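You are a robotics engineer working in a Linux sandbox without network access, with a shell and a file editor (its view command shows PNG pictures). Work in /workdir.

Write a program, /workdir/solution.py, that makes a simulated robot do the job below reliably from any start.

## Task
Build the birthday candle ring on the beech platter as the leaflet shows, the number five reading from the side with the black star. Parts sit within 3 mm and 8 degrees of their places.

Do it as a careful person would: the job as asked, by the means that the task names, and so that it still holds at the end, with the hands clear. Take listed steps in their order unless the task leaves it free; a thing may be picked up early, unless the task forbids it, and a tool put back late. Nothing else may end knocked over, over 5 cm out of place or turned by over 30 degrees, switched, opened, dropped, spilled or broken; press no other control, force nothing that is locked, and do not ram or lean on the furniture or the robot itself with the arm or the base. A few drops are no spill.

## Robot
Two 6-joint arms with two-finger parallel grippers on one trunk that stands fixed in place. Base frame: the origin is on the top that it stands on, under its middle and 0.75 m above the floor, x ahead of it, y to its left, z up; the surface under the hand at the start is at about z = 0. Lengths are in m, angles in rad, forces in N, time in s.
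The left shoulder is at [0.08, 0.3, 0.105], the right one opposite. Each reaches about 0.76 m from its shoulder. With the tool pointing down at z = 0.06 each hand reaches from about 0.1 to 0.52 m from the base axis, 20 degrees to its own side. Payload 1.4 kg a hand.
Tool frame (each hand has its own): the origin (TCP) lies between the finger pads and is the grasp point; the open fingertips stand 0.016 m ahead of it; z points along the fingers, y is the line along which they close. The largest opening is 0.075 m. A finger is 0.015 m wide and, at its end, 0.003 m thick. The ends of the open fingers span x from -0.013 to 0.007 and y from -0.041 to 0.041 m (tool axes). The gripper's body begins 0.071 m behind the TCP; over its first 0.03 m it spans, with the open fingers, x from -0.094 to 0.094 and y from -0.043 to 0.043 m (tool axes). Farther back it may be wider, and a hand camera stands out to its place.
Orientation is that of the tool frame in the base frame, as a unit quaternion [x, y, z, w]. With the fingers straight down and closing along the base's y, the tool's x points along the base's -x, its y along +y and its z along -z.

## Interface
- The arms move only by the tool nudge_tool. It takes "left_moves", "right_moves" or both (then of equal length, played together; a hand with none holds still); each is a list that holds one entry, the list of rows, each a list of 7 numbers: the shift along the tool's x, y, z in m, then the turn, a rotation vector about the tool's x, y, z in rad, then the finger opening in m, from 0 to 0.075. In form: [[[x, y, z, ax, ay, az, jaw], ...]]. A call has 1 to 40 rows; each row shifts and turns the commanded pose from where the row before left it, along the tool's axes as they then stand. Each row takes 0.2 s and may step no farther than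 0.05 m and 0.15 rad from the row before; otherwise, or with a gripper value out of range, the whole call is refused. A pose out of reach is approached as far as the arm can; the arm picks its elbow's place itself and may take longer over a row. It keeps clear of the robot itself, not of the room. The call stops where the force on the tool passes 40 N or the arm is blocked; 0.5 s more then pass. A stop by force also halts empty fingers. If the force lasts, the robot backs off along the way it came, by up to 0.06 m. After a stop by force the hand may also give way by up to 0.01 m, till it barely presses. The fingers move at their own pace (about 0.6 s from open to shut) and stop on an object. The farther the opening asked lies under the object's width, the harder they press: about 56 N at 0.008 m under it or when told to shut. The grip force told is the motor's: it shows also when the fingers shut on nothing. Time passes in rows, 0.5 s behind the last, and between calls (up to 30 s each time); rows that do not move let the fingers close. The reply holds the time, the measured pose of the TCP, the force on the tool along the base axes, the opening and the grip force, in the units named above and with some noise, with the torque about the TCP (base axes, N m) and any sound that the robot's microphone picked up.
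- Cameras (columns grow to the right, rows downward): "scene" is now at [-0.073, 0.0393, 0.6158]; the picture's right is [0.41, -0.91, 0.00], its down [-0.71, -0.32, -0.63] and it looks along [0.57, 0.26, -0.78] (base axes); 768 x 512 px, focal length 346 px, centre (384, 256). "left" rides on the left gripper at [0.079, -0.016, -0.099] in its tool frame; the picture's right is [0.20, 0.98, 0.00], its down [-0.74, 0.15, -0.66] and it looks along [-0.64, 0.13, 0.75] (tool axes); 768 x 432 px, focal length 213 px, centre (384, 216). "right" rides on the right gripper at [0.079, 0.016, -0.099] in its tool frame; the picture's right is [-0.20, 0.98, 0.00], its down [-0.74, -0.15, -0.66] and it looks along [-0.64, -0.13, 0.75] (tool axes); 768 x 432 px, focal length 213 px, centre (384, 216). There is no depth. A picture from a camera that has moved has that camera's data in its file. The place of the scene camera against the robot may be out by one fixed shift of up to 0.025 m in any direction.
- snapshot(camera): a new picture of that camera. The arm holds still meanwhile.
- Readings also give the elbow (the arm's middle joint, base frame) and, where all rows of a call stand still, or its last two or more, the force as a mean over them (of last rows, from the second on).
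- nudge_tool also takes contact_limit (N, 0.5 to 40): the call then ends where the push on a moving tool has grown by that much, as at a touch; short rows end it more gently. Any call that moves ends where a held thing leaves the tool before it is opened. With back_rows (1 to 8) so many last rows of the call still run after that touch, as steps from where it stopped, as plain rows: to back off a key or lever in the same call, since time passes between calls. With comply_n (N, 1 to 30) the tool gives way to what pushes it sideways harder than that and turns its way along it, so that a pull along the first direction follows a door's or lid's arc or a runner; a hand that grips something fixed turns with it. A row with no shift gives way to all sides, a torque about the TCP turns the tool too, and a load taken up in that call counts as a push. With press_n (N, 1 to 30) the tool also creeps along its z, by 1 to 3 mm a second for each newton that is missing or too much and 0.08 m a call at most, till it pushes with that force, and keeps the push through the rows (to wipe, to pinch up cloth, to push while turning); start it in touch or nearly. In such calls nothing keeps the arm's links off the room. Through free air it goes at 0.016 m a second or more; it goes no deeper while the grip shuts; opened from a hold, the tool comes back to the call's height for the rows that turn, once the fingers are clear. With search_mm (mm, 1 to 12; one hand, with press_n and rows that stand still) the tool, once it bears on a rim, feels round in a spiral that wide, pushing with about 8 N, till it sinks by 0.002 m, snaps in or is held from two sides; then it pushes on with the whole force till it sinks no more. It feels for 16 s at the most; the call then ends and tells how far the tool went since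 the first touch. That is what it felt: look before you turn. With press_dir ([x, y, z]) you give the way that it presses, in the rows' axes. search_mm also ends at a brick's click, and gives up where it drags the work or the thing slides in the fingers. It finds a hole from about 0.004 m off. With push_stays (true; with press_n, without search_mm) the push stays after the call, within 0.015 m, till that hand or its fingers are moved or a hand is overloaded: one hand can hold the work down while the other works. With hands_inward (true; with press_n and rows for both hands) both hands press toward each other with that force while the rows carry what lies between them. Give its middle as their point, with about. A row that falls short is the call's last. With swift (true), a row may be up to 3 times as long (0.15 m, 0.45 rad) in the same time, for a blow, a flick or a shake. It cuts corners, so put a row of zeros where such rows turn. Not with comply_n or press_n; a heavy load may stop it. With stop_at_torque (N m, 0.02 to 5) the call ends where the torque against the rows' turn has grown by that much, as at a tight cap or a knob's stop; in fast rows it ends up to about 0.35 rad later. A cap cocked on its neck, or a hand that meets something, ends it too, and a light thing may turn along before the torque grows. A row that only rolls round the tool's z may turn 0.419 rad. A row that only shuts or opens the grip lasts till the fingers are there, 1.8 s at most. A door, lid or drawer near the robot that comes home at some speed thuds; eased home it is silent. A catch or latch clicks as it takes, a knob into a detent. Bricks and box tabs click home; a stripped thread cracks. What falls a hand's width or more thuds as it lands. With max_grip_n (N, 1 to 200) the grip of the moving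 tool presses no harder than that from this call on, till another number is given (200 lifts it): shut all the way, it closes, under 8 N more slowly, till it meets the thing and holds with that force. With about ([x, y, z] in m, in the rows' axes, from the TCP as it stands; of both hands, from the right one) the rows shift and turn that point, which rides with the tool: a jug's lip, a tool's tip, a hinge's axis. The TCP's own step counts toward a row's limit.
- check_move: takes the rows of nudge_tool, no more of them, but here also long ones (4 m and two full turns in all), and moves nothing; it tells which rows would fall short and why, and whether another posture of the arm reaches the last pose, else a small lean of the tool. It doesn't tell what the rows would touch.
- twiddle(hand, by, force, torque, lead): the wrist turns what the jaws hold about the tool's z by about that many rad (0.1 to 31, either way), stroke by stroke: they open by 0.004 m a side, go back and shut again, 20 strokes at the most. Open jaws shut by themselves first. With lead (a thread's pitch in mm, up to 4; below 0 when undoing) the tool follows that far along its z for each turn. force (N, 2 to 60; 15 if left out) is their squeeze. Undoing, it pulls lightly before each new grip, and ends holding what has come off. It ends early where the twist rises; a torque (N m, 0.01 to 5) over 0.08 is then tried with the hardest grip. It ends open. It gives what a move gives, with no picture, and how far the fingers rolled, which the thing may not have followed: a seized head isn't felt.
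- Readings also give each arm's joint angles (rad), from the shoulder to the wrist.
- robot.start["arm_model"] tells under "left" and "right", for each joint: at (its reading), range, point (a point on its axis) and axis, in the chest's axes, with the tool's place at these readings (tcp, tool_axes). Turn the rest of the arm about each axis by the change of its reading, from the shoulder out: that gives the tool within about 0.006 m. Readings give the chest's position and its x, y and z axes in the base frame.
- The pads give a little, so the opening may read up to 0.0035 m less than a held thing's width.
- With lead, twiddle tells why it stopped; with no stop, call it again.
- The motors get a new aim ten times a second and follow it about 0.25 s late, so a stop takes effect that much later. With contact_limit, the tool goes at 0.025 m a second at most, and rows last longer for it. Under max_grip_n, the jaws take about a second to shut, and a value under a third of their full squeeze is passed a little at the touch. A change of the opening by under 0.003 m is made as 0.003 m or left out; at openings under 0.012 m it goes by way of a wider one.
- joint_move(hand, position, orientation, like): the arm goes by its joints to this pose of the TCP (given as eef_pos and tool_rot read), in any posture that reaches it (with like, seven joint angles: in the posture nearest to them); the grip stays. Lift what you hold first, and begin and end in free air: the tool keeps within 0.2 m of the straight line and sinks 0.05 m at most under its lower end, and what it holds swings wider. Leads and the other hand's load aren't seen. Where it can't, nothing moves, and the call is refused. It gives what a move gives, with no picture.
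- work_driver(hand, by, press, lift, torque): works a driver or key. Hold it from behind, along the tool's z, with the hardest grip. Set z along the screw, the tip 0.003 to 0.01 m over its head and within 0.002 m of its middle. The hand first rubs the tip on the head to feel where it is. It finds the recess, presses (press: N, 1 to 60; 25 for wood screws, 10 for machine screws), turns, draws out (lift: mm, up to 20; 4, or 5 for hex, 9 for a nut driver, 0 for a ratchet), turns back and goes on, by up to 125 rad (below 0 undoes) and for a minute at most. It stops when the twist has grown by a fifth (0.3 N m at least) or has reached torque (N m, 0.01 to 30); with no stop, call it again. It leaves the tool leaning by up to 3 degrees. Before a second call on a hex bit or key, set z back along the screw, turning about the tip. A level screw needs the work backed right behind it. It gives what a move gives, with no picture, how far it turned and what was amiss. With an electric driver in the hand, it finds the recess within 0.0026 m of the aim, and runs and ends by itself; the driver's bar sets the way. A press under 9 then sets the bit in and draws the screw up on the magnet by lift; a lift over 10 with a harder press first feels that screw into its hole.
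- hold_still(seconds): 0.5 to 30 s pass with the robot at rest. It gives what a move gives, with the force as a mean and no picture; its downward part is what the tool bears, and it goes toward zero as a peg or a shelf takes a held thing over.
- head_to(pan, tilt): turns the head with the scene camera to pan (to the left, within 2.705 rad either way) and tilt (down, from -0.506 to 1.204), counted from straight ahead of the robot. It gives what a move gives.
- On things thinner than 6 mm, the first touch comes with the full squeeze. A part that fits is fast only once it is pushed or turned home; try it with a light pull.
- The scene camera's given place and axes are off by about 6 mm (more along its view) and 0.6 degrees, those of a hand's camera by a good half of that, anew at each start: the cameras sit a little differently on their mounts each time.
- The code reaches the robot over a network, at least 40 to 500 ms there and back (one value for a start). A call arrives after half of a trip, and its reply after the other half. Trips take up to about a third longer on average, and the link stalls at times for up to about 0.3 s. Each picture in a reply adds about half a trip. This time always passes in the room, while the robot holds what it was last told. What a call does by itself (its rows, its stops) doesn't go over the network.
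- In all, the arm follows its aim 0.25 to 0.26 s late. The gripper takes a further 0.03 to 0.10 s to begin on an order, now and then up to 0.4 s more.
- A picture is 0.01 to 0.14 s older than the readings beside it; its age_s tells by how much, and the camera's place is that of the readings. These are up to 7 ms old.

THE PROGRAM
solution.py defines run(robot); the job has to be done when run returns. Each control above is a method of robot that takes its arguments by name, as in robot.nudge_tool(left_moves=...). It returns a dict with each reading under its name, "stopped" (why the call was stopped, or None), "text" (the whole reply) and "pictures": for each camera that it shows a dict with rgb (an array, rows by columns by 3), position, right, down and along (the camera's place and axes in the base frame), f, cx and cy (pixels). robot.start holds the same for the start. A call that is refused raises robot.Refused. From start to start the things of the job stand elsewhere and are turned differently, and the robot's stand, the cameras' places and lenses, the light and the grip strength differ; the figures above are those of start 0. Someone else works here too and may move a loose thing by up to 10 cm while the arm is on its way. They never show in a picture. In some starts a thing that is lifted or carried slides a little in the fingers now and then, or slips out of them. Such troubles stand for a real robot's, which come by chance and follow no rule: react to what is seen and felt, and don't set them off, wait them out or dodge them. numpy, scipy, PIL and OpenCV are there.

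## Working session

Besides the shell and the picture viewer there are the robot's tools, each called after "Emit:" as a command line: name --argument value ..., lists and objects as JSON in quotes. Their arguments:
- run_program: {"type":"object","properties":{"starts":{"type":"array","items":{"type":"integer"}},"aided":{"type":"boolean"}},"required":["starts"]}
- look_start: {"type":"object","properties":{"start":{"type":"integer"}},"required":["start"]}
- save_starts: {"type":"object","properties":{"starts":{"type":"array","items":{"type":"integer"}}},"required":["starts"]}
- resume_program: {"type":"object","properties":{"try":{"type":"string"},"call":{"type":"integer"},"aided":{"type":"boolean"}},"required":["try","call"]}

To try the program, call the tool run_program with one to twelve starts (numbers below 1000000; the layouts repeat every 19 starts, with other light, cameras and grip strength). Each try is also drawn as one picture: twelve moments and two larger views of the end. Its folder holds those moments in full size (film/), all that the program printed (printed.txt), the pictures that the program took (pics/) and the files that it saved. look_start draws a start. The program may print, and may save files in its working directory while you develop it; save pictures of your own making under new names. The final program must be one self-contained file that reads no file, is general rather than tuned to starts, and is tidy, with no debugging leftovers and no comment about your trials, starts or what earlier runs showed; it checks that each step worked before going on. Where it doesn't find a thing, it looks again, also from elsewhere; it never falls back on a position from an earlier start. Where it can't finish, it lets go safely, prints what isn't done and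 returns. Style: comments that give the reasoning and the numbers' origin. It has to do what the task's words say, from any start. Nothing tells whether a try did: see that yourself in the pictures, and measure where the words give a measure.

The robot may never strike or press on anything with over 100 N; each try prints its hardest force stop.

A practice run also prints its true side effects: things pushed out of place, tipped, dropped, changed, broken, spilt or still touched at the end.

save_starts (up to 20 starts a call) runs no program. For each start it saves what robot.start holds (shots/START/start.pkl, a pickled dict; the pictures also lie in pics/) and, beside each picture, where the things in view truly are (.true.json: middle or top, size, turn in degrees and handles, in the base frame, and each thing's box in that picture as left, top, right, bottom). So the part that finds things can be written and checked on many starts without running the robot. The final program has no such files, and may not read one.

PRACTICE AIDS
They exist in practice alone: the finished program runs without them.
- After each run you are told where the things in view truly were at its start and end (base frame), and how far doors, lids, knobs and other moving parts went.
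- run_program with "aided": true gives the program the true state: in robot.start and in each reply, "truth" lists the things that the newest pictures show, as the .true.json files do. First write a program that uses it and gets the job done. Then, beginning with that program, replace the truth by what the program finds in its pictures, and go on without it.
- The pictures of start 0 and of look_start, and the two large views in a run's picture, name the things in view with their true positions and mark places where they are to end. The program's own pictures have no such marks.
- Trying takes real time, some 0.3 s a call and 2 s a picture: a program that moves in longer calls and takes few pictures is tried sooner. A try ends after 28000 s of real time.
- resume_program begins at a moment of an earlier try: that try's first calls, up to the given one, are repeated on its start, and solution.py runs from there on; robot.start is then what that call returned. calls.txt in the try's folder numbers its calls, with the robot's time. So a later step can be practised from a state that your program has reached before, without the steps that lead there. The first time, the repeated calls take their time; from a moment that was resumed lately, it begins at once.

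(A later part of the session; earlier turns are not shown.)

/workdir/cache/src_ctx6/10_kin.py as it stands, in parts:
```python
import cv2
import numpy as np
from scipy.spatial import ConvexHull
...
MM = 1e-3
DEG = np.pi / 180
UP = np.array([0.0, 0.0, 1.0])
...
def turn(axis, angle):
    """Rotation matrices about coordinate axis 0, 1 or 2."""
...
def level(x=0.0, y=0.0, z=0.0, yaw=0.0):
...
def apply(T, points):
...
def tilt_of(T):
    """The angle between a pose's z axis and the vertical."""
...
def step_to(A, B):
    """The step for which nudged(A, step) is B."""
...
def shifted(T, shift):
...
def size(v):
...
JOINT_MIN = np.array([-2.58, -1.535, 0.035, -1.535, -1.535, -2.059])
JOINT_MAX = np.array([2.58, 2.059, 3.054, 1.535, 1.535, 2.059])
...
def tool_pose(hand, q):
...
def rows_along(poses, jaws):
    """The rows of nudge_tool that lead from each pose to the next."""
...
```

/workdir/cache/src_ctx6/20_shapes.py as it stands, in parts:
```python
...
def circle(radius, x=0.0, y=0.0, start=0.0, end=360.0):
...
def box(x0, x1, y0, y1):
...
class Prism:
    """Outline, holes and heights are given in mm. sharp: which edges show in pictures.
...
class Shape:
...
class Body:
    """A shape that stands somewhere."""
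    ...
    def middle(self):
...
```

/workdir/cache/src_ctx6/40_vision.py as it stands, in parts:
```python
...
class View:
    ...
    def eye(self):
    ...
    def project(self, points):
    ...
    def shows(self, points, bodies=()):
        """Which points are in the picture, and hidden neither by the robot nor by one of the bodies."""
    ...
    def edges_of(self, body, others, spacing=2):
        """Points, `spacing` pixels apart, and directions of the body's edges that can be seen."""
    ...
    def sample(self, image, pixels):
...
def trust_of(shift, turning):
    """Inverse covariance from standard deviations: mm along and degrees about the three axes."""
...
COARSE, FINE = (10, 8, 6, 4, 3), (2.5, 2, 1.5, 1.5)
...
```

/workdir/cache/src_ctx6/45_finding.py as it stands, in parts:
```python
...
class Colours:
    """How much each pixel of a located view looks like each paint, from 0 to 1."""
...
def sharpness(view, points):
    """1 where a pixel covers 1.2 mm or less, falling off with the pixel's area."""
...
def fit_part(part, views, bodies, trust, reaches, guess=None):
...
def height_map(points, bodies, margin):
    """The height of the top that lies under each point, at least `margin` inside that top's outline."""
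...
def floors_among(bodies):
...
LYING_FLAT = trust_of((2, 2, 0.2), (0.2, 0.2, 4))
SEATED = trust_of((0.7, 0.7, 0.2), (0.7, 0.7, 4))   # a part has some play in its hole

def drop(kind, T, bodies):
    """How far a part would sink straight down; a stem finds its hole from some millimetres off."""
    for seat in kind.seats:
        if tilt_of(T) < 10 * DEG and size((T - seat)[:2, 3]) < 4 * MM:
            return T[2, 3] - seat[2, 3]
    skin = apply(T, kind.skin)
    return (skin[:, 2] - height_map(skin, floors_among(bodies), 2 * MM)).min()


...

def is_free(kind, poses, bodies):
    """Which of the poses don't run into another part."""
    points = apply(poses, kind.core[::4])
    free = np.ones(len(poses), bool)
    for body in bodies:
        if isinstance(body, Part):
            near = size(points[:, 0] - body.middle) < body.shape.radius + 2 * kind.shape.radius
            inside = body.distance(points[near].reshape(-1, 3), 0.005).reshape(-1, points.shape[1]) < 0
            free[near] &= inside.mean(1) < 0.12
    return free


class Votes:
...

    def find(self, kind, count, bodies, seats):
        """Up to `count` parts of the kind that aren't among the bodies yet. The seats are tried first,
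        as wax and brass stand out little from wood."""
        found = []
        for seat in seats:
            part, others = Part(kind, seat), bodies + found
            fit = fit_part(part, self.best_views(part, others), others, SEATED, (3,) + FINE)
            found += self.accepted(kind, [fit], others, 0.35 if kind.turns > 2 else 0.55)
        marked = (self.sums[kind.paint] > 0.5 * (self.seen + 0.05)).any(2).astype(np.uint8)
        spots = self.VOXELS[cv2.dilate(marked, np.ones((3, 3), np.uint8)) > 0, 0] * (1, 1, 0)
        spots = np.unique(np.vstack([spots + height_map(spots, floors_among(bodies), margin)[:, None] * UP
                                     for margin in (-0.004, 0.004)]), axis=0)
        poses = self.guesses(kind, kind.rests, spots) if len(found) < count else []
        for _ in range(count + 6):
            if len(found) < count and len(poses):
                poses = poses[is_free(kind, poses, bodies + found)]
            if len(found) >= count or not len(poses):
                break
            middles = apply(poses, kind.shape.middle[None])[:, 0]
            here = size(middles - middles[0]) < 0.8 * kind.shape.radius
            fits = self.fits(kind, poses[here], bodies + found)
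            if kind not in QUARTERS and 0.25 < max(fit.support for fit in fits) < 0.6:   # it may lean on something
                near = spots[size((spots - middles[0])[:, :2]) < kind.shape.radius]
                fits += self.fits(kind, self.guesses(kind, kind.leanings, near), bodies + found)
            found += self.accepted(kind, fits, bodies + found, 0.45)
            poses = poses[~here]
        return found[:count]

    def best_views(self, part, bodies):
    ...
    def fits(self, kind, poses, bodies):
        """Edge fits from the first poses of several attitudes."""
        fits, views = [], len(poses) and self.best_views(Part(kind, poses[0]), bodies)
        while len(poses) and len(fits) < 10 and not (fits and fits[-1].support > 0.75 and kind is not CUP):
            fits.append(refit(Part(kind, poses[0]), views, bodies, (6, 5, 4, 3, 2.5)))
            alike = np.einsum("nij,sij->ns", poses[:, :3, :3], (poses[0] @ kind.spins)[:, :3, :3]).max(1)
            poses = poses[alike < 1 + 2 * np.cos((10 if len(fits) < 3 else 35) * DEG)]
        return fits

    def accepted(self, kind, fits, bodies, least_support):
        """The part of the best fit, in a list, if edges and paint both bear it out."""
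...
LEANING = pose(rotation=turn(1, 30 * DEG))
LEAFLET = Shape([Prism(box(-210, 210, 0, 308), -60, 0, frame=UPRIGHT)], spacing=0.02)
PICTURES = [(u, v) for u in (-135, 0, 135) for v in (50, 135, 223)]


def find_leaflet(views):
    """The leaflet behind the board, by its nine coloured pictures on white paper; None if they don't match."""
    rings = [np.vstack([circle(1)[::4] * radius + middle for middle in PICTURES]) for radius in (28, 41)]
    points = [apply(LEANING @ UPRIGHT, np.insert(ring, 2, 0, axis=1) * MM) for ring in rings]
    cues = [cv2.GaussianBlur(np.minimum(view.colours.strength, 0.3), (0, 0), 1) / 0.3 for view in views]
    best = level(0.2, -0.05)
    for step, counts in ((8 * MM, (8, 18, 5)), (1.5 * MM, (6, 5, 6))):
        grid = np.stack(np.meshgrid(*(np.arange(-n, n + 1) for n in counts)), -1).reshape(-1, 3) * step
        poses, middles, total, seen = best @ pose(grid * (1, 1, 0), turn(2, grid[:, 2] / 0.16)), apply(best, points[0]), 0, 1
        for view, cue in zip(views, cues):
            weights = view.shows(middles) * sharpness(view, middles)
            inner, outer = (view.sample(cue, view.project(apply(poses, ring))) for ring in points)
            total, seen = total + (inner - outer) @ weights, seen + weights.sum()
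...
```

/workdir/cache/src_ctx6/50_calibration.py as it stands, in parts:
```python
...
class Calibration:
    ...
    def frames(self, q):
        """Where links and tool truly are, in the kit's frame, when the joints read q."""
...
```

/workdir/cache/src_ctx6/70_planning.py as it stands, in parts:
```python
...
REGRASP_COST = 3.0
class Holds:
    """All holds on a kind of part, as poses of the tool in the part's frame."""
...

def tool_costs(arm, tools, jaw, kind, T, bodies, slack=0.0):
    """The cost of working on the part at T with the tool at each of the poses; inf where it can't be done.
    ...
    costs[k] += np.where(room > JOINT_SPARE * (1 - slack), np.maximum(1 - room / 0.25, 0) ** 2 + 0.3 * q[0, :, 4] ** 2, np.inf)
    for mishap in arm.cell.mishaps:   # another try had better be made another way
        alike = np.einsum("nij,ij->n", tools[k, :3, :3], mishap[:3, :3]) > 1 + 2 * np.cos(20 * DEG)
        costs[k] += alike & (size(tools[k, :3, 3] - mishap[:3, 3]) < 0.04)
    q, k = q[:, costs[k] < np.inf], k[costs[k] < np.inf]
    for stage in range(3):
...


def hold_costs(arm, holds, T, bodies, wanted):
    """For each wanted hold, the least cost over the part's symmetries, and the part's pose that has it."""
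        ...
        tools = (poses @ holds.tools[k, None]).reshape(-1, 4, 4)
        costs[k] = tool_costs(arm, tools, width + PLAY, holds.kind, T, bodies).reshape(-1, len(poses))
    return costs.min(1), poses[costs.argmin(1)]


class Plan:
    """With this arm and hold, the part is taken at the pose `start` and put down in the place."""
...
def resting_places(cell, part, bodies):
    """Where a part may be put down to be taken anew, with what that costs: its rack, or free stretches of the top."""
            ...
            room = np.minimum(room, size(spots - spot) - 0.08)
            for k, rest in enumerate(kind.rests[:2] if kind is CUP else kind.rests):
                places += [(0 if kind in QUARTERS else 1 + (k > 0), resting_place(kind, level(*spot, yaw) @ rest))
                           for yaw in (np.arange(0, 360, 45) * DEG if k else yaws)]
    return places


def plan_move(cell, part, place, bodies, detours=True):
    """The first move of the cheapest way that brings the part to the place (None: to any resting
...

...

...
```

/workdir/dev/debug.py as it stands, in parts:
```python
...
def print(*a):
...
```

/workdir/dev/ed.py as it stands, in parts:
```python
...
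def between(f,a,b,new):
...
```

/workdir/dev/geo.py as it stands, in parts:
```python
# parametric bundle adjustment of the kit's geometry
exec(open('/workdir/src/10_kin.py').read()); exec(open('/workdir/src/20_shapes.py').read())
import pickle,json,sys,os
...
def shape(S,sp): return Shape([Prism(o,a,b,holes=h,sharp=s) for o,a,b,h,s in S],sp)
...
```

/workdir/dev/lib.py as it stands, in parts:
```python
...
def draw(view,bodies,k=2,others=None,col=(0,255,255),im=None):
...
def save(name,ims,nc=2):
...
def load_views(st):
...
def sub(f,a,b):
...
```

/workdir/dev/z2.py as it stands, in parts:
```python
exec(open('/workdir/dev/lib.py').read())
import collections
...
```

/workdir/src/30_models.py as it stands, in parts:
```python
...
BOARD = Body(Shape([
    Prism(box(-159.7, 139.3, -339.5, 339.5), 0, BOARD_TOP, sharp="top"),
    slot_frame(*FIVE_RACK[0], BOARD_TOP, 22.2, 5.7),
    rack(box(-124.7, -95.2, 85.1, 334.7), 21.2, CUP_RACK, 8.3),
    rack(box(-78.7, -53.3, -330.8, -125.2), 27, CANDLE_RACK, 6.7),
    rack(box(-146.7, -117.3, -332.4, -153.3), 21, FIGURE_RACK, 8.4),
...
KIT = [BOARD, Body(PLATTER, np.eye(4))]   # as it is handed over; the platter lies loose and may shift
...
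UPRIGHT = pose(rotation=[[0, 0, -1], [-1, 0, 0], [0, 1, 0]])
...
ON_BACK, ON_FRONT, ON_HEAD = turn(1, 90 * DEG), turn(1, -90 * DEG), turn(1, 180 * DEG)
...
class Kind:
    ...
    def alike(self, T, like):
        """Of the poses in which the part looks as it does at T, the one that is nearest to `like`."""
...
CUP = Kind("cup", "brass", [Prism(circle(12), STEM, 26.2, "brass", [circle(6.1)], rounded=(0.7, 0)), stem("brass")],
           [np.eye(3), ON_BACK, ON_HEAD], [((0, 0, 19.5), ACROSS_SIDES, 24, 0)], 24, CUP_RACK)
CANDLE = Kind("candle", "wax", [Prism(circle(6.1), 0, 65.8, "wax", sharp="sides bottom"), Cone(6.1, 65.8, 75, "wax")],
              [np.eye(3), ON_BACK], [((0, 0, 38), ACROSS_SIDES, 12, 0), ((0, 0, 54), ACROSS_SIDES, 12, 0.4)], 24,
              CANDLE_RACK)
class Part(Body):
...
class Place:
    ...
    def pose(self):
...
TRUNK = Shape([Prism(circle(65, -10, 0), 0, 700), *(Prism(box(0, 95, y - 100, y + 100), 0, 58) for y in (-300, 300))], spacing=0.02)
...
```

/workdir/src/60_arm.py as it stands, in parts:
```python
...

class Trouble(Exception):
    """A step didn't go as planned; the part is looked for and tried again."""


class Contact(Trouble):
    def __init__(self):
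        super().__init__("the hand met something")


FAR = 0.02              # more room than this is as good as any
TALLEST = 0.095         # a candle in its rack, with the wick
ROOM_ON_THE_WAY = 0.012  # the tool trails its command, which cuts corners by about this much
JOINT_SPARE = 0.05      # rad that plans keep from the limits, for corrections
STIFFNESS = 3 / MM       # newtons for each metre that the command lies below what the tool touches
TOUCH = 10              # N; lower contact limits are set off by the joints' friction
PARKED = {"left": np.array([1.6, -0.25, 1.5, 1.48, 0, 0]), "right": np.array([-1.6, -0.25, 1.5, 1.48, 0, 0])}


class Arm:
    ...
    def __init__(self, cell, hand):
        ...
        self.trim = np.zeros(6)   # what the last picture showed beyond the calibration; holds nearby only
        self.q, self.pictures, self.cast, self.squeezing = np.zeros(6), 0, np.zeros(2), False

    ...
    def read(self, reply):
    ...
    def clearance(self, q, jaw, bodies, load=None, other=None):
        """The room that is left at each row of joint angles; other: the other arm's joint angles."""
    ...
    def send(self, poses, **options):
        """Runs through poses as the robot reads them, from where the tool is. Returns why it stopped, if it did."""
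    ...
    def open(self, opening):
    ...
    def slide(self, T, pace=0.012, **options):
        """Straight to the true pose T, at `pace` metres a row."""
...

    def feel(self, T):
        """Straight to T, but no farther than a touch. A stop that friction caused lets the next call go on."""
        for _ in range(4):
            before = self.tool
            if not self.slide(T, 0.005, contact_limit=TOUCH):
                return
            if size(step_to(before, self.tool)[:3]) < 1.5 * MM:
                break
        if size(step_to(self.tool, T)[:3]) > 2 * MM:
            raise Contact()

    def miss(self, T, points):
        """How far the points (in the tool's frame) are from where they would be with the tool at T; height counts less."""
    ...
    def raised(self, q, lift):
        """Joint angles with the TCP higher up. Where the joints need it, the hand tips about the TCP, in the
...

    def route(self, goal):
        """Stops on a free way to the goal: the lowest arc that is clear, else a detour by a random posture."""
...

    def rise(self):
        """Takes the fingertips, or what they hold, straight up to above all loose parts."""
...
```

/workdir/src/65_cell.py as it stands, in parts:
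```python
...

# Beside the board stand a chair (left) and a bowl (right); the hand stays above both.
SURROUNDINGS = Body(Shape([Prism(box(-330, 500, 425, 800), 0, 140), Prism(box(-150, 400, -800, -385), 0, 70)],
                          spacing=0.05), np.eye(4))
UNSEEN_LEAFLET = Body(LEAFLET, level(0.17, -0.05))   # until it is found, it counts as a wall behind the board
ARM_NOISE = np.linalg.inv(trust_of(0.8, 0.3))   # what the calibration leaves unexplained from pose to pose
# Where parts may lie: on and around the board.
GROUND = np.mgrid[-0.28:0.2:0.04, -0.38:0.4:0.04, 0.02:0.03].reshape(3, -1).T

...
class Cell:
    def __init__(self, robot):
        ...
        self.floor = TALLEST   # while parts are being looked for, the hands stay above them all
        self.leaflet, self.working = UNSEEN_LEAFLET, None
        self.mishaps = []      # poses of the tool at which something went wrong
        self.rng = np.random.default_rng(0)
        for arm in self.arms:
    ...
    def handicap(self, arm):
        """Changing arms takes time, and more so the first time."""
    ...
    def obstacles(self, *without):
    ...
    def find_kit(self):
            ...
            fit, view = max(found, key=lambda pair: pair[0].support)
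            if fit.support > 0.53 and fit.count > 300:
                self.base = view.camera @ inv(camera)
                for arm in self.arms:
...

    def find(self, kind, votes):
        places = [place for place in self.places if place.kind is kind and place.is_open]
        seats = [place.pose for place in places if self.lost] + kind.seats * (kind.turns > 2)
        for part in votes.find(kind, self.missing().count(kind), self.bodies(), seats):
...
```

View /workdir/v/tops.png

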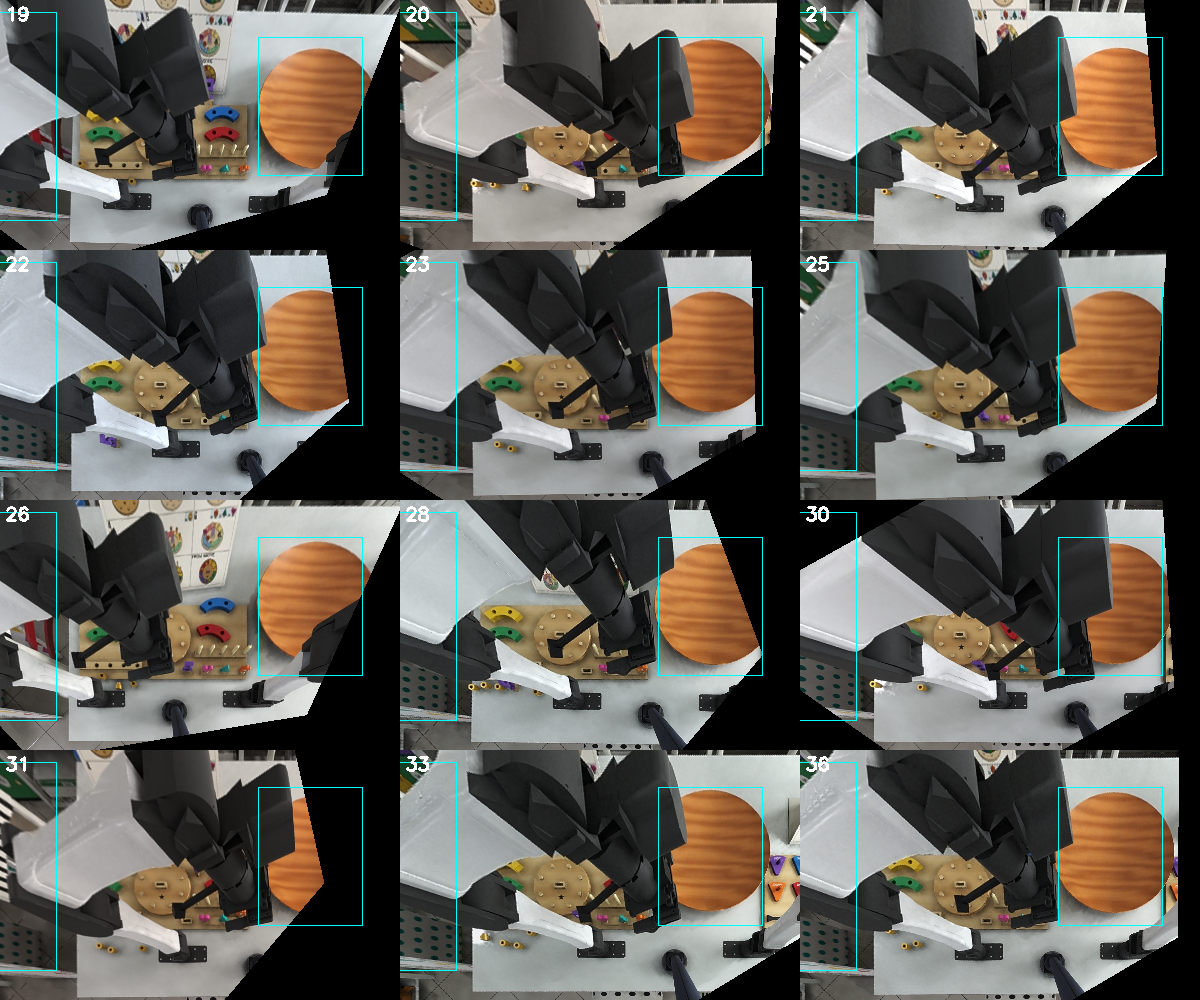

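```bash
cd /workdir && cat > dev/z3.py <<'E'
exec(open('/workdir/dev/lib.py').read())
ims=[]
for st in (19,26,33,36):
    vs,things,K=load_views(st); vs=[v for v in vs if v.located]
    best=[]
    for r in range(200,245,5):
        S=Shape([Prism(circle(r),-5,0,sharp='top')],spacing=3*MM)
        for z in (.03,.05):
            b=Body(S,level(.13,-.385-r*MM,z))
            for k in range(2):
                f=fit_part(b,vs,[BOARD],trust_of((30,30,20),(.01,.01,.01)),(12,10,8,6,4,3)+FINE); b.pose=f.pose
            best.append((round(f.support,2),r,f.pose[:3,3]*1e3,f.count,b))
    best.sort(key=lambda x:-x[0]); print(st,[x[:4] for x in best[:3]])
    b=best[0][-1]; v=max((v for v in vs if v.mount is not None),key=lambda v:len(v.edges_of(b,[])[0])); ims.append(draw(v,[b],1)[::-1,::-1])
save('dish',ims,2)
E
python3 dev/z3.py
```

```text
19 [(0.72, 225, array([  83.2 , -590.81,   61.74]), 1824), (0.72, 225, array([  83.17, -590.8 ,   61.74]), 1815), (0.68, 220, array([  82.5 , -584.12,   63.  ]), 1833)]
26 [(0.77, 225, array([ 110.18, -578.41,   61.34]), 1505), (0.76, 225, array([ 110.13, -578.4 ,   61.35]), 1500), (0.74, 220, array([ 110.34, -571.89,   62.44]), 1487)]
33 [(0.7, 225, array([ 109.81, -577.26,   62.76]), 1369), (0.7, 225, array([ 109.79, -577.27,   62.75]), 1367), (0.61, 220, array([ 108.69, -570.92,   63.64]), 1360)]
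36 [(0.62, 225, array([ 104.14, -586.45,   62.01]), 1475), (0.62, 225, array([ 104.13, -586.42,   62.03]), 1475), (0.56, 220, array([  99.79, -582.64,   63.29]), 1440)]
```

View /workdir/v/dish.png

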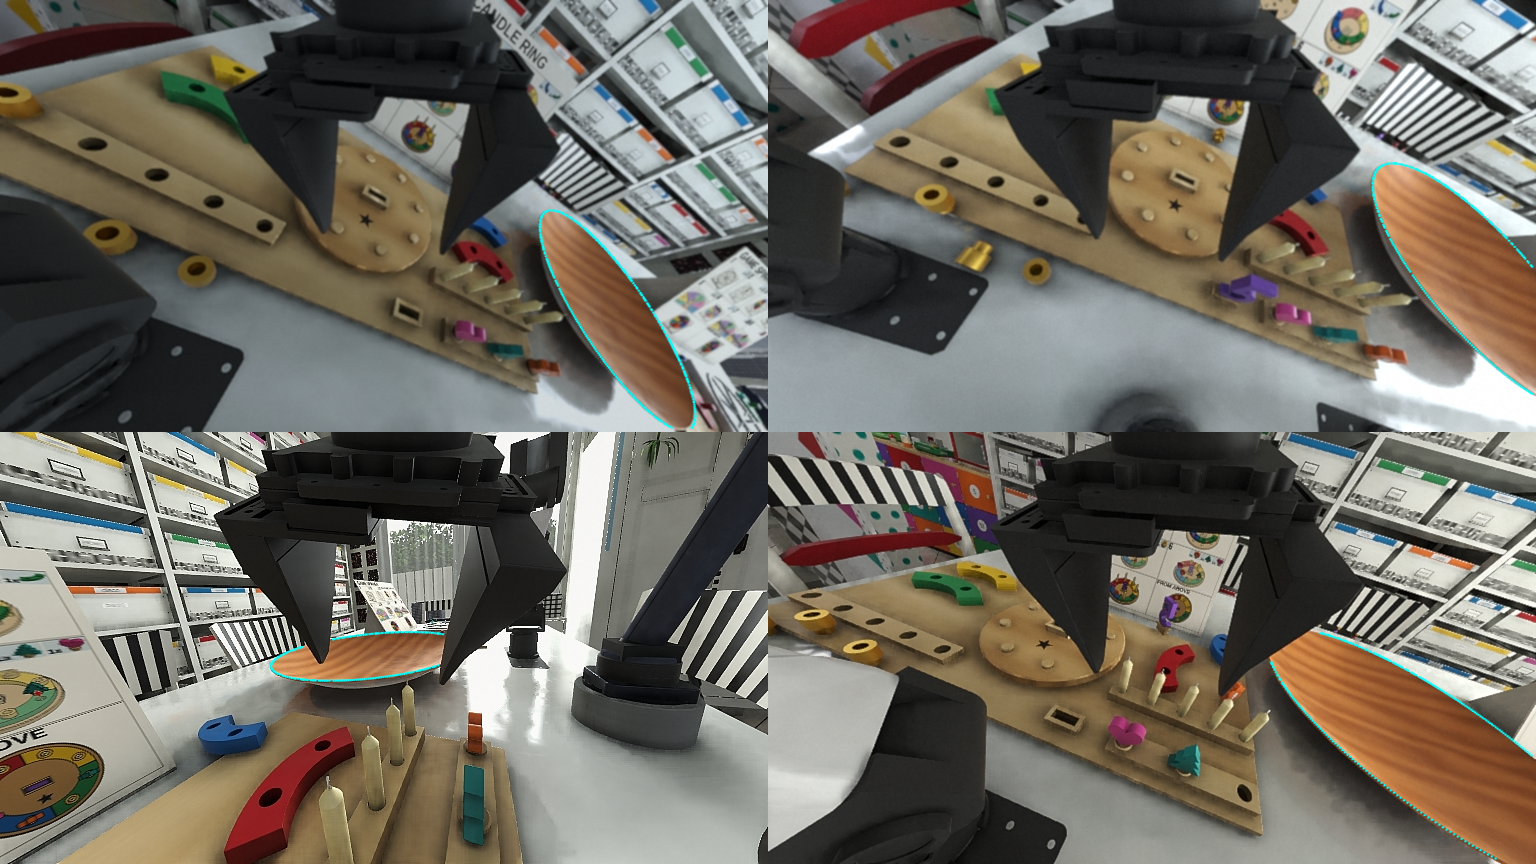

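```bash
cd /workdir && diff -r src cache/src_ctx6
```

```text
diff -r src/30_models.py cache/src_ctx6/30_models.py
95c95
<              for a in (0, -12, 12, -32, 32)]
---
>              for a in (0, -12, 12)]
225,226c225
< # In the base frame: the head's pole and the arms' foot plates, with the room that the robot keeps round them.
< TRUNK = Shape([Prism(circle(65, -10, 0), 0, 700), *(Prism(box(0, 95, y - 100, y + 100), 0, 58) for y in (-300, 300))], spacing=0.02)
---
> POLE = Shape([Prism(circle(65, -10, 0), 0, 700)], spacing=0.02)   # the head's, in the base frame
diff -r src/60_arm.py cache/src_ctx6/60_arm.py
74,75c74,75
<                        pair_clearance(coarse, np.concatenate(links[:2], 1)) + 0.002,
<                        pair_clearance(np.concatenate([*links[1:], coarse], 1), others) - 0.013], axis=0)
---
>                        pair_clearance(coarse, np.concatenate(links[:2], 1)) + 0.005,
>                        pair_clearance(np.concatenate([*links[1:], coarse], 1), others) - 0.01], axis=0)
diff -r src/65_cell.py cache/src_ctx6/65_cell.py
65c65
<         fixed = [BOARD, self.platter, SURROUNDINGS, self.leaflet, Body(TRUNK, self.base)]
---
>         fixed = [BOARD, self.platter, SURROUNDINGS, self.leaflet, Body(POLE, self.base)]
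```

```bash
cd /workdir && cat > /tmp/e2.py <<'E'
exec(open('/workdir/dev/ed.py').read())
# ---- finding
between('45_finding.py','def drop(kind','def is_free(','''def drops(kind, T, bodies):
    """How far a part would sink straight down: past edges that it hardly overlaps, or only as far as these.
    A stem finds its hole from some millimetres off."""
    for seat in kind.seats:
        if tilt_of(T) < 10 * DEG and size((T - seat)[:2, 3]) < 4 * MM and T[2, 3] < seat[2, 3] + 7 * MM:
            return [T[2, 3] - seat[2, 3]]
    skin = apply(T, kind.skin)
    return list({(skin[:, 2] - height_map(skin, floors_among(bodies), margin)).min() for margin in (2 * MM, -0.5 * MM)})


def at_rest(part, bodies):
    """The poses near the part's in which it rests flat on whatever is under it."""
    kind = part.kind
    T, rest = max(((T, rest) for T in part.pose @ kind.spins for rest in kind.rests), key=lambda p: p[0][2, :3] @ p[1][2, :3])
    R = T[:3, :3] @ rest[:3, :3].T
    T = level(*part.middle[:2], 0, np.arctan2(R[1, 0] - R[0, 1], R[0, 0] + R[1, 1])) @ rest
    T = shifted(T, (part.middle[2] - apply(T, kind.shape.middle)[2]) * UP)
    return [shifted(T, -drop * UP) for drop in drops(kind, T, bodies)]


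def either_end(kind, T):
    """A cup, and a candle that lies, look much the same end over end: T, and for these also T with the
    thick part where it was and the thin end on the other side."""
    if kind is CUP or kind is CANDLE and tilt_of(T) > 45 * DEG:
        thick = kind.shape.prisms[0]
        return [T, T @ pose((thick.low[2] + thick.high[2]) * UP, ON_HEAD)]
    return [T]


def refit(part, views, bodies, reaches):
    """Fits a loose part near its present pose. It is taken to rest flat, unless it fits clearly better
    askew and then touches the ground."""
    kind, others = part.kind, [body for body in bodies if body is not part]
    part.pose = fit_part(part, views, bodies, trust_of((5, 5, 2), (3, 3, 10)), reaches).pose
    askew = fit_part(part, views, bodies, trust_of((3, 3, 2), (4, 4, 5)), FINE)
    fit = askew
    for _ in range(2):   # the first round may shift it over a hole or an edge
        fit = max((fit_part(Part(kind, T), views, others, LYING_FLAT, FINE[1:]) for T in at_rest(Part(kind, fit.pose), bodies)),
                  key=lambda fit: fit.support)
    if askew.support > fit.support + 0.07 and abs(tilt_of(askew.pose) - tilt_of(fit.pose)) > 2.5 * DEG \\
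            and np.abs(drops(kind, askew.pose, bodies)).min() < 4 * MM:
        fit = askew
    part.pose, fit.askew = kind.alike(fit.pose, part.pose), fit is askew
    return fit


''')
between('45_finding.py','    def find(self, kind','        marked =','''    def find(self, kind, count, bodies, seats):
        """Up to `count` parts of the kind that aren't among the bodies yet. The seats (pose, least support)
        are tried first, as wax and brass stand out little from wood."""
        found = []
        for seat, least_support in seats:
            others = bodies + found
            views = self.best_views(Part(kind, seat), others)
            fits = [fit_part(Part(kind, T), views, others, SEATED, (3,) + FINE) for T in either_end(kind, seat)]
            if fits[0].support > fits[-1].support - 0.03:
                found += self.accepted(kind, fits[:1], others, least_support)
''')
sub('45_finding.py','''            poses = poses[alike < 1 + 2 * np.cos((10 if len(fits) < 3 else 35) * DEG)]
        return fits''','''            poses = poses[alike < 1 + 2 * np.cos((10 if len(fits) < 3 else 35) * DEG)]
        for fit in sorted(fits, key=lambda fit: -fit.support)[:2]:
            fits += [refit(Part(kind, T), views, bodies, (4, 3, 2.5)) for T in either_end(kind, fit.pose)[1:]]
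        return fits''')
between('45_finding.py','def find_leaflet',None,'''def find_pattern(views, inner, outer, best, counts):
    """The pose on the table, within `counts` steps of 8 mm, 8 mm and 3 degrees about `best`, at which the
    inner points fall on colour and the outer ones on white or grey; None if they nowhere do."""
    cues = [cv2.GaussianBlur(np.minimum(view.colours.strength, 0.3), (0, 0), 1) / 0.3 for view in views]
    for step, counts in ((8 * MM, counts), (1.5 * MM, np.minimum(counts, 6))):
        grid = np.stack(np.meshgrid(*(np.arange(-n, n + 1) for n in counts)), -1).reshape(-1, 3) * step
        poses, middles, total, seen = best @ pose(grid * (1, 1, 0), turn(2, grid[:, 2] / 0.16)), apply(best, inner), 0, 1
        for view, cue in zip(views, cues):
            weights = view.shows(middles) * sharpness(view, middles)
            inside, outside = (view.sample(cue, view.project(apply(poses, ring))) for ring in (inner, outer))
            total, seen = total + (inside - outside) @ weights, seen + weights.sum()
        best = poses[total.argmax()]
    return best if total.max() > 0.33 * seen else None


def find_leaflet(views):
    """The leaflet behind the board, by its nine coloured pictures on white paper."""
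    rings = [np.vstack([circle(1)[::4] * radius + middle for middle in PICTURES]) for radius in (28, 41)]
    points = [apply(LEANING @ UPRIGHT, np.insert(ring, 2, 0, axis=1) * MM) for ring in rings]
    T = find_pattern(views, *points, level(0.2, -0.05), (8, 18, 5))
    return None if T is None else Body(LEAFLET, T @ LEANING)


def find_dish(views):
    """The wooden dish beyond the board's right end, by its rim."""
    rings = [np.insert(circle(1) * (DISH_RADIUS + aside), 2, DISH_TOP, axis=1) * MM for aside in (-6, 6)]
    T = find_pattern(views, *rings, level(0.08, -0.6), (20, 12, 0))
    return None if T is None else Body(DISH, T)
''')
sub('45_finding.py','''PICTURES = [(u, v) for u in (-135, 0, 135) for v in (50, 135, 223)]
''','''PICTURES = [(u, v) for u in (-135, 0, 135) for v in (50, 135, 223)]
# The dish is shallow, so its rim overhangs; as a solid it has 4 mm to spare.
DISH_RADIUS, DISH_TOP = 225, 62
DISH = Shape([Prism(circle(DISH_RADIUS + 4), 40, DISH_TOP + 4), Prism(circle(DISH_RADIUS - 25), 0, 40)], spacing=0.05)
''')
# ---- cell
between('65_cell.py','# Beside the board stand','ARM_NOISE','''# The back of a chair stands beyond the board's left end. Until they are found, the leaflet counts as a wall
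# behind the board and the dish as a block along its right end.
CHAIR = Body(Shape([Prism(box(-330, 500, 425, 800), 0, 140)], spacing=0.05), np.eye(4))
UNSEEN_LEAFLET = Body(LEAFLET, level(0.17, -0.05))
UNSEEN_DISH = Body(Shape([Prism(box(-120, 400, -800, -360), 0, 70)], spacing=0.05), np.eye(4))
''')
sub('65_cell.py','self.leaflet, self.working = UNSEEN_LEAFLET, None','self.leaflet, self.dish, self.working = UNSEEN_LEAFLET, UNSEEN_DISH, None')
sub('65_cell.py','''        self.mishaps = []      # poses of the tool at which something went wrong
''','')
sub('65_cell.py','SURROUNDINGS, self.leaflet,','CHAIR, self.dish, self.leaflet,')
sub('65_cell.py','''UNSEEN_LEAFLET
                for kind''','''UNSEEN_LEAFLET
                if self.dish is UNSEEN_DISH:
                    self.dish = find_dish(votes.views) or UNSEEN_DISH
                for kind''')
sub('65_cell.py','''seats = [place.pose for place in places if self.lost] + kind.seats * (kind.turns > 2)''',
 '''seats = [(place.pose, 0.5) for place in places if self.lost] + [(seat, 0.35) for seat in kind.seats if kind.turns > 2]''')
sub('65_cell.py','fit.count > 300\n        if view.located:','fit.count > (150 if known else 300)\n        if view.located:')
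E
python3 /tmp/e2.py && cat dev/t8.py && cat > dev/z3.py <<'E'
exec(open('/workdir/dev/lib.py').read())
for st in map(int,sys.argv[1:]):
    vs,things,K=load_views(st); vs=[v for v in vs if v.located]
    for v in vs: v.colours=Colours(v,KIT,np.zeros(2))
    t=time.time(); b=find_dish(vs); t=time.time()-t
    if b is None: print(st,None); continue
    S=Shape([Prism(circle(225),57,62,sharp='top')],spacing=3*MM); f=fit_part(Body(S,b.pose),vs,[BOARD],trust_of((30,30,1),(.01,.01,.01)),(8,6,4,3)+FINE)
    print(st,b.pose[:2,3]*1e3,(f.pose-b.pose)[:3,3]*1e3,'%.2f %.1f'%(f.support,t)); pickle.dump(b.pose,open(f'cache/dish_{st}.pkl','wb'))
E
sh dev/all8.sh z3
```

```text
exec(open('/workdir/dev/lib.py').read())
for st in map(int,sys.argv[1:]):
    vs,things,K=load_views(st); t=time.time(); votes=Votes(PAINTS); cast=np.zeros(2)
    for v in vs:
        v.colours=Colours(v,KIT,cast); cast=v.colours.cast
        if v.located: votes.add(v)
    t1=time.time()-t; parts=[]
    for k in KN.values(): parts+=votes.find(k,5 if k in(CUP,CANDLE) else 1,[*KIT,*parts],k.seats*(k.turns>2))
    print('start',st,len(parts),'%.1f %.1f'%(t1,time.time()-t),'cups',' '.join('%.2f'%p.fit.support for p in parts if p.kind is CUP))
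    for p in parts:
        c=[t for t in things if KN.get(t['name']) is p.kind]; t=min(c,key=lambda t:size(t['kit']-p.middle)) if c else None
        if p.fit.support<.5 or p.paint<.4 or t and (size(p.middle-t['kit'])>.004 or abs(tilt_of(p.pose)/DEG-t['tilt'])>4 or p.kind.turns<3 and abs(wrap((yaw_of(p.pose)-t['yaw']*DEG+yaw_of(K)-np.pi/2)*p.kind.turns))>.06*p.kind.turns): print('  ',p.kind.name[:6].ljust(6),'%.2f %d %4d paint %.2f'%(p.fit.support,p.fit.askew,p.fit.count,p.paint),(p.middle*1e3).round(),'tilt %.0f'%(tilt_of(p.pose)/DEG),t and ((p.middle-t['kit'])*1e3).round(1),t and t['tilt'],t and p.kind.turns<3 and round(wrap((yaw_of(p.pose)-t['yaw']*DEG+yaw_of(K)-np.pi/2)*p.kind.turns)/DEG/p.kind.turns))
    pickle.dump([(p.kind.name,p.pose) for p in parts],open(f'cache/parts_{st}.pkl','wb'))
19 [  80.  -582.5] [ 3.2  -8.35 -0.25] 0.71 0.1
20 [ 109. -571.] [ 1.76 -5.8   0.81] 0.59 0.1
21 [  78.5 -593.5] [ 3.03 -7.22  0.03] 0.74 0.1
22 [ 108.5 -571.5] [ 2.46 -6.31  0.02] 0.76 0.1
23 [ 105.5 -573. ] [ 3.06 -6.35 -0.11] 0.71 0.1
24 [ 108.5 -571.5] [ 0.89 -5.67  0.79] 0.72 0.1
25 [ 107. -579.] [ 2.13 -5.68 -0.31] 0.76 0.1
26 [ 107. -571.] [ 2.94 -7.35 -0.61] 0.76 0.1
27 [ 108.5 -571.5] [ 1.04 -5.99  0.59] 0.73 0.1
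28 [  93. -581.] [ 4.11 -6.63 -0.91] 0.78 0.1
29 [ 107.  -571.5] [ 4.9 -6.3 -0.5] 0.80 0.1
30 [  97.5 -584. ] [ 2.89 -5.27  0.12] 0.53 0.1
31 [  91. -597.] [ 2.79 -6.1   0.35] 0.76 0.1
32 [ 110.5 -571. ] [ 2.55 -6.5  -1.04] 0.60 0.1
33 [ 108.5 -571. ] [ 1.38 -6.41  0.75] 0.69 0.1
34 [  97.5 -576. ] [ 2.61 -6.95  0.95] 0.75 0.1
35 [ 108.5 -571.5] [ 1.75 -6.15 -0.18] 0.66 0.1
36 [ 100.5 -579.5] [ 3.58 -7.08  0.04] 0.60 0.1
37 [ 107.  -571.5] [ 2.98 -6.34  0.3 ] 0.78 0.1
```

```bash
cd /workdir && cat > /tmp/e3.py <<'E'
exec(open('/workdir/dev/ed.py').read())
sub('45_finding.py','''# The dish is shallow, so its rim overhangs; as a solid it has 4 mm to spare.
DISH_RADIUS, DISH_TOP = 225, 62
DISH = Shape([Prism(circle(DISH_RADIUS + 4), 40, DISH_TOP + 4), Prism''','''# The dish is shallow, and its rim overhangs.
DISH_RADIUS, DISH_TOP = 225, 62
DISH = Shape([Prism(circle(DISH_RADIUS), 40, DISH_TOP + 2), Prism''')
# ---- arm
between('60_arm.py','class Trouble','FAR =','''class Trouble(Exception):
    """A step didn't go as planned; the part is looked for and tried again.
    penalty: what it adds to the cost of working that way once more."""

    penalty = 1


class Contact(Trouble):
    def __init__(self):
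        super().__init__("the hand met something")


class NoWay(Trouble):
    penalty = 20


''')
sub('60_arm.py','''        self.q, self.pictures, self.cast''','''        self.target, self.mishaps = np.eye(4), []   # the tool's pose for the work at hand; (such poses, penalty) that failed
        self.q, self.pictures, self.cast''')
between('60_arm.py','    def feel(','    def miss(','''    def feel(self, T):
        """Straight to T, but no farther than a touch. A stop that friction caused lets the next call go on.
        A free move ends up to 3 mm off."""
        for _ in range(4):
            before = self.tool
            stopped = self.slide(T, 0.005, contact_limit=TOUCH)
            if not stopped or size(step_to(before, self.tool)[:3]) < 1.5 * MM:
                break
        if size(step_to(self.tool, T)[:3]) > (2 if stopped else 6) * MM:
            raise Contact()

''')
between('60_arm.py','    def route(','    def rise(','''    def is_barred(self, path):
        """Whether the robot would halt on these joint angles to keep the arm off its own body."""
        poses = tool_pose(self.hand, path[np.linspace(0, len(path) - 1, min(len(path), 40)).round().astype(int)])
        rows = rows_along([tool_pose(self.hand, self.q), *poses], self.jaw)
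        return "robot's body" in self.cell.robot.check_move(**{self.hand + "_moves": [rows]})["text"]

    def routes(self, goal):
        """Stops on free ways to the goal: arcs, the lowest first, and then detours by random postures."""
        bodies, load, rng = self.cell.obstacles(), self.load(), np.random.default_rng(0)
        ends = self.clearance(np.array([self.q, goal]), self.jaw, bodies, load) - 1 * MM
        heights = (0, 0.025, 0.05, 0.08, 0.12)
        lifts = sorted(((a, b) for a in heights for b in heights),   # tight ends are best left and reached steeply
                       key=lambda pair: sum(pair) + 0.06 * np.sum((ends < ROOM_ON_THE_WAY) & (np.array(pair) == 0)))
        tips = self.calibration.frames(np.array([self.q, goal]))[-1][:, :3, 3]
        if not self.held and size((tips[0] - tips[1])[:2]) > 0.04:   # things may have been moved: over them all is safest
            lifts.insert(0, np.maximum(TALLEST + 0.03 - tips[:, 2], 0))
        for k in range(len(lifts) + 120):
            a, b = lifts[k] if k < len(lifts) else rng.uniform(0, 0.1, 2)
            vias = [self.raised(self.q, a), self.raised(goal, b)]
            if k >= len(lifts):
                middle = (self.q + goal + PARKED[self.hand] * (0, 2, 2, 2, 0, 0)) / (2, 4, 4, 4, 4, 2)
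                vias.insert(1, self.raised(np.clip(middle + rng.normal(0, 0.3, 6), JOINT_MIN, JOINT_MAX), 0.01))
            stops = [self.q, *vias, goal]
            path = self.path(stops, 0.012)
            tips = tool_pose(self.hand, path)[:, :3, 3]
            # Next to the ends there may be little room, but it has to grow on the way.
            needed = np.minimum(ends[0] + 0.12 * size(tips - tips[0]), ends[1] + 0.12 * size(tips - tips[-1]))
            if (self.clearance(path, self.jaw, bodies, load) >= np.minimum(needed, ROOM_ON_THE_WAY)).all():
                yield stops

    def travel(self, goal, *onward):
        """To the joint angles `goal`, by a way on which the robot also lets the arm go onward."""
        for stops in islice(self.routes(goal), 8):
            if not self.is_barred(self.path([*stops, *onward], 0.024)):
                break
        else:
            raise NoWay(f"there is no free way for the {self.hand} arm")
        if np.abs(goal - self.q).max() > 0.02:
            self.trim = np.zeros(6)
            stopped = self.send(tool_pose(self.hand, self.path(stops, 0.024)))
            miss = step_to(tool_pose(self.hand, self.q), tool_pose(self.hand, goal))
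            if stopped or size(miss[:3]) > 0.015 or size(miss[3:]) > 5 * DEG:
                raise NoWay(f"the {self.hand} arm didn't get there ({stopped})")

''')
sub('10_kin.py','import cv2\n','from contextlib import suppress\nfrom itertools import islice\n\nimport cv2\n')
# ---- planning
sub('70_planning.py','''    for mishap in arm.cell.mishaps:   # another try had better be made another way
''','''    for mishap, penalty in arm.mishaps:   # another try had better be made another way
''')
sub('70_planning.py','costs[k] += alike & (size(tools[k, :3, 3] - mishap[:3, 3]) < 0.04)','costs[k] += penalty * (alike & (size(tools[k, :3, 3] - mishap[:3, 3]) < 0.03))')
sub('70_planning.py','def hold_costs(arm, holds, T, bodies, wanted):','def hold_costs(arm, holds, T, bodies, wanted, slack):')
sub('70_planning.py','holds.kind, T, bodies).reshape','holds.kind, T, bodies, slack).reshape')
sub('70_planning.py','def tool_costs(arm, tools, jaw, kind, T, bodies, slack=0.0):','def tool_costs(arm, tools, jaw, kind, T, bodies, slack):')
sub('70_planning.py','enumerate(kind.rests[:2] if kind is CUP else kind.rests):','enumerate(kind.rests):')
sub('70_planning.py','for yaw in (np.arange(0, 360, 45) * DEG if k else yaws)]','for yaw in (yaws if abs(rest[2, 2]) > 0.99 else np.arange(0, 360, 45) * DEG)]')
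between('70_planning.py','def plan_move',None,'''def plan_move(cell, part, place, bodies, detours=True, slack=0.0):
    """The first move of the cheapest way that brings the part to the place (None: to any resting
    place), if need be by way of up to three resting places. None if there is no way."""
    holds, arms = Holds(part.kind), cell.arms
    base = np.array([holds.costs + cell.handicap(arm) for arm in arms])

    def costs_at(T, wanted):
        return [np.array(column) for column in zip(*(hold_costs(arm, holds, T, bodies, k, slack) for arm, k in zip(arms, wanted)))]

    def plan(costs, target):
        a, k = np.unravel_index(costs.argmin(), costs.shape)
        return Plan(costs[a, k], part, arms[a], holds, k, starts[a, k], target)

    everywhere = base < np.inf
    taking, starts = costs_at(part.pose, everywhere)
    if taking.min() == np.inf:
        return None
    plans = [plan(base + taking + costs_at(place.pose, taking < np.inf)[0], place)] if place else []
    if not place or detours and plans[0].cost > base.min() + 2 * REGRASP_COST:
        ending = costs_at(place.pose, everywhere)[0] if place else None
        rests = [(cost + REGRASP_COST, rest) for cost, rest in resting_places(cell, part, bodies)
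                 if size(step_to(rest.pose, part.pose) * (1, 1, 1, 0.05, 0.05, 0.05)) > 0.02]
        # One resting place needs only the holds that suit the start or the end, which is much quicker.
        for wanted in ((taking < np.inf) | (ending < np.inf), everywhere) if place else (taking < np.inf,):
            there = [costs_at(rest.pose, wanted)[0] for _, rest in rests]
            onward = [cost + ((base + costs + ending).min() if place else 0) for (cost, _), costs in zip(rests, there)]
            for _ in range(2 * (wanted is everywhere)):
                onward = [min(best, cost + min((base + costs + other).min() + more for other, more in zip(there, onward)))
                          for (cost, _), costs, best in zip(rests, there, onward)]
            plans += [plan(base + taking + costs + more, rest) for costs, more, (_, rest) in zip(there, onward, rests)]
            if any(plan.cost < np.inf for plan in plans):
                break
    return min((plan for plan in plans if plan.cost < np.inf), key=lambda plan: plan.cost, default=None)
''')
E
python3 /tmp/e3.py && sed -i "s/k.seats\*(k.turns>2))/[(s,.35) for s in k.seats if k.turns>2])/" dev/t8.py && cp cache/parts_19.pkl /tmp/ && sh dev/all8.sh t8
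```

```text
start 19 18 3.2 19.4 cups 0.79 0.79 0.75 0.72 0.76
start 20 18 3.0 17.7 cups 0.72 0.89 0.89 0.83 0.90
start 21 18 3.5 21.0 cups 0.82 0.89 0.83 0.80 0.63
   candle 0.80 0  194 paint 0.23 [ -66. -316.   49.] tilt 0 [-2.5  1.1  1.6] 0 False
start 22 18 3.0 14.4 cups 0.82 0.77 0.82 0.70 0.68
start 23 18 2.6 14.0 cups 0.80 0.84 0.75 0.76 0.77
   candle 0.85 0  164 paint 0.26 [ -66. -316.   49.] tilt 0 [-0.8  0.3  1.6] 0 False
start 24 18 2.8 20.0 cups 0.69 0.72 0.85 0.85 0.83
start 25 18 3.0 20.8 cups 0.76 0.73 0.74 0.63 0.72
start 26 17 2.7 32.6 cups 0.73 0.66 0.56 0.76
start 27 18 3.1 15.1 cups 0.73 0.92 0.91 0.91 0.91
start 28 18 2.4 18.8 cups 0.76 0.81 0.80 0.82 0.87
start 29 18 3.2 18.0 cups 0.67 0.74 0.66 0.81 0.80
start 30 18 3.1 19.6 cups 0.91 0.86 0.87 0.85 0.79
   candle 0.78 0  160 paint 0.39 [ -67. -228.   49.] tilt 0 [ 0.3 -0.1  1.6] 0 False
start 31 18 3.3 22.0 cups 0.82 0.71 0.72 0.85 0.73
start 32 18 2.9 13.7 cups 0.83 0.87 0.80 0.83 0.61
start 33 18 3.3 18.8 cups 0.78 0.65 0.51 0.57 0.64
start 34 18 2.8 15.2 cups 0.90 0.90 0.82 0.88 0.77
start 35 18 2.5 15.6 cups 0.76 0.89 0.84 0.75 0.72
start 36 18 2.8 24.7 cups 0.75 0.81 0.85 0.91 0.89
start 37 18 3.0 17.3 cups 0.87 0.78 0.85 0.78 0.86
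```

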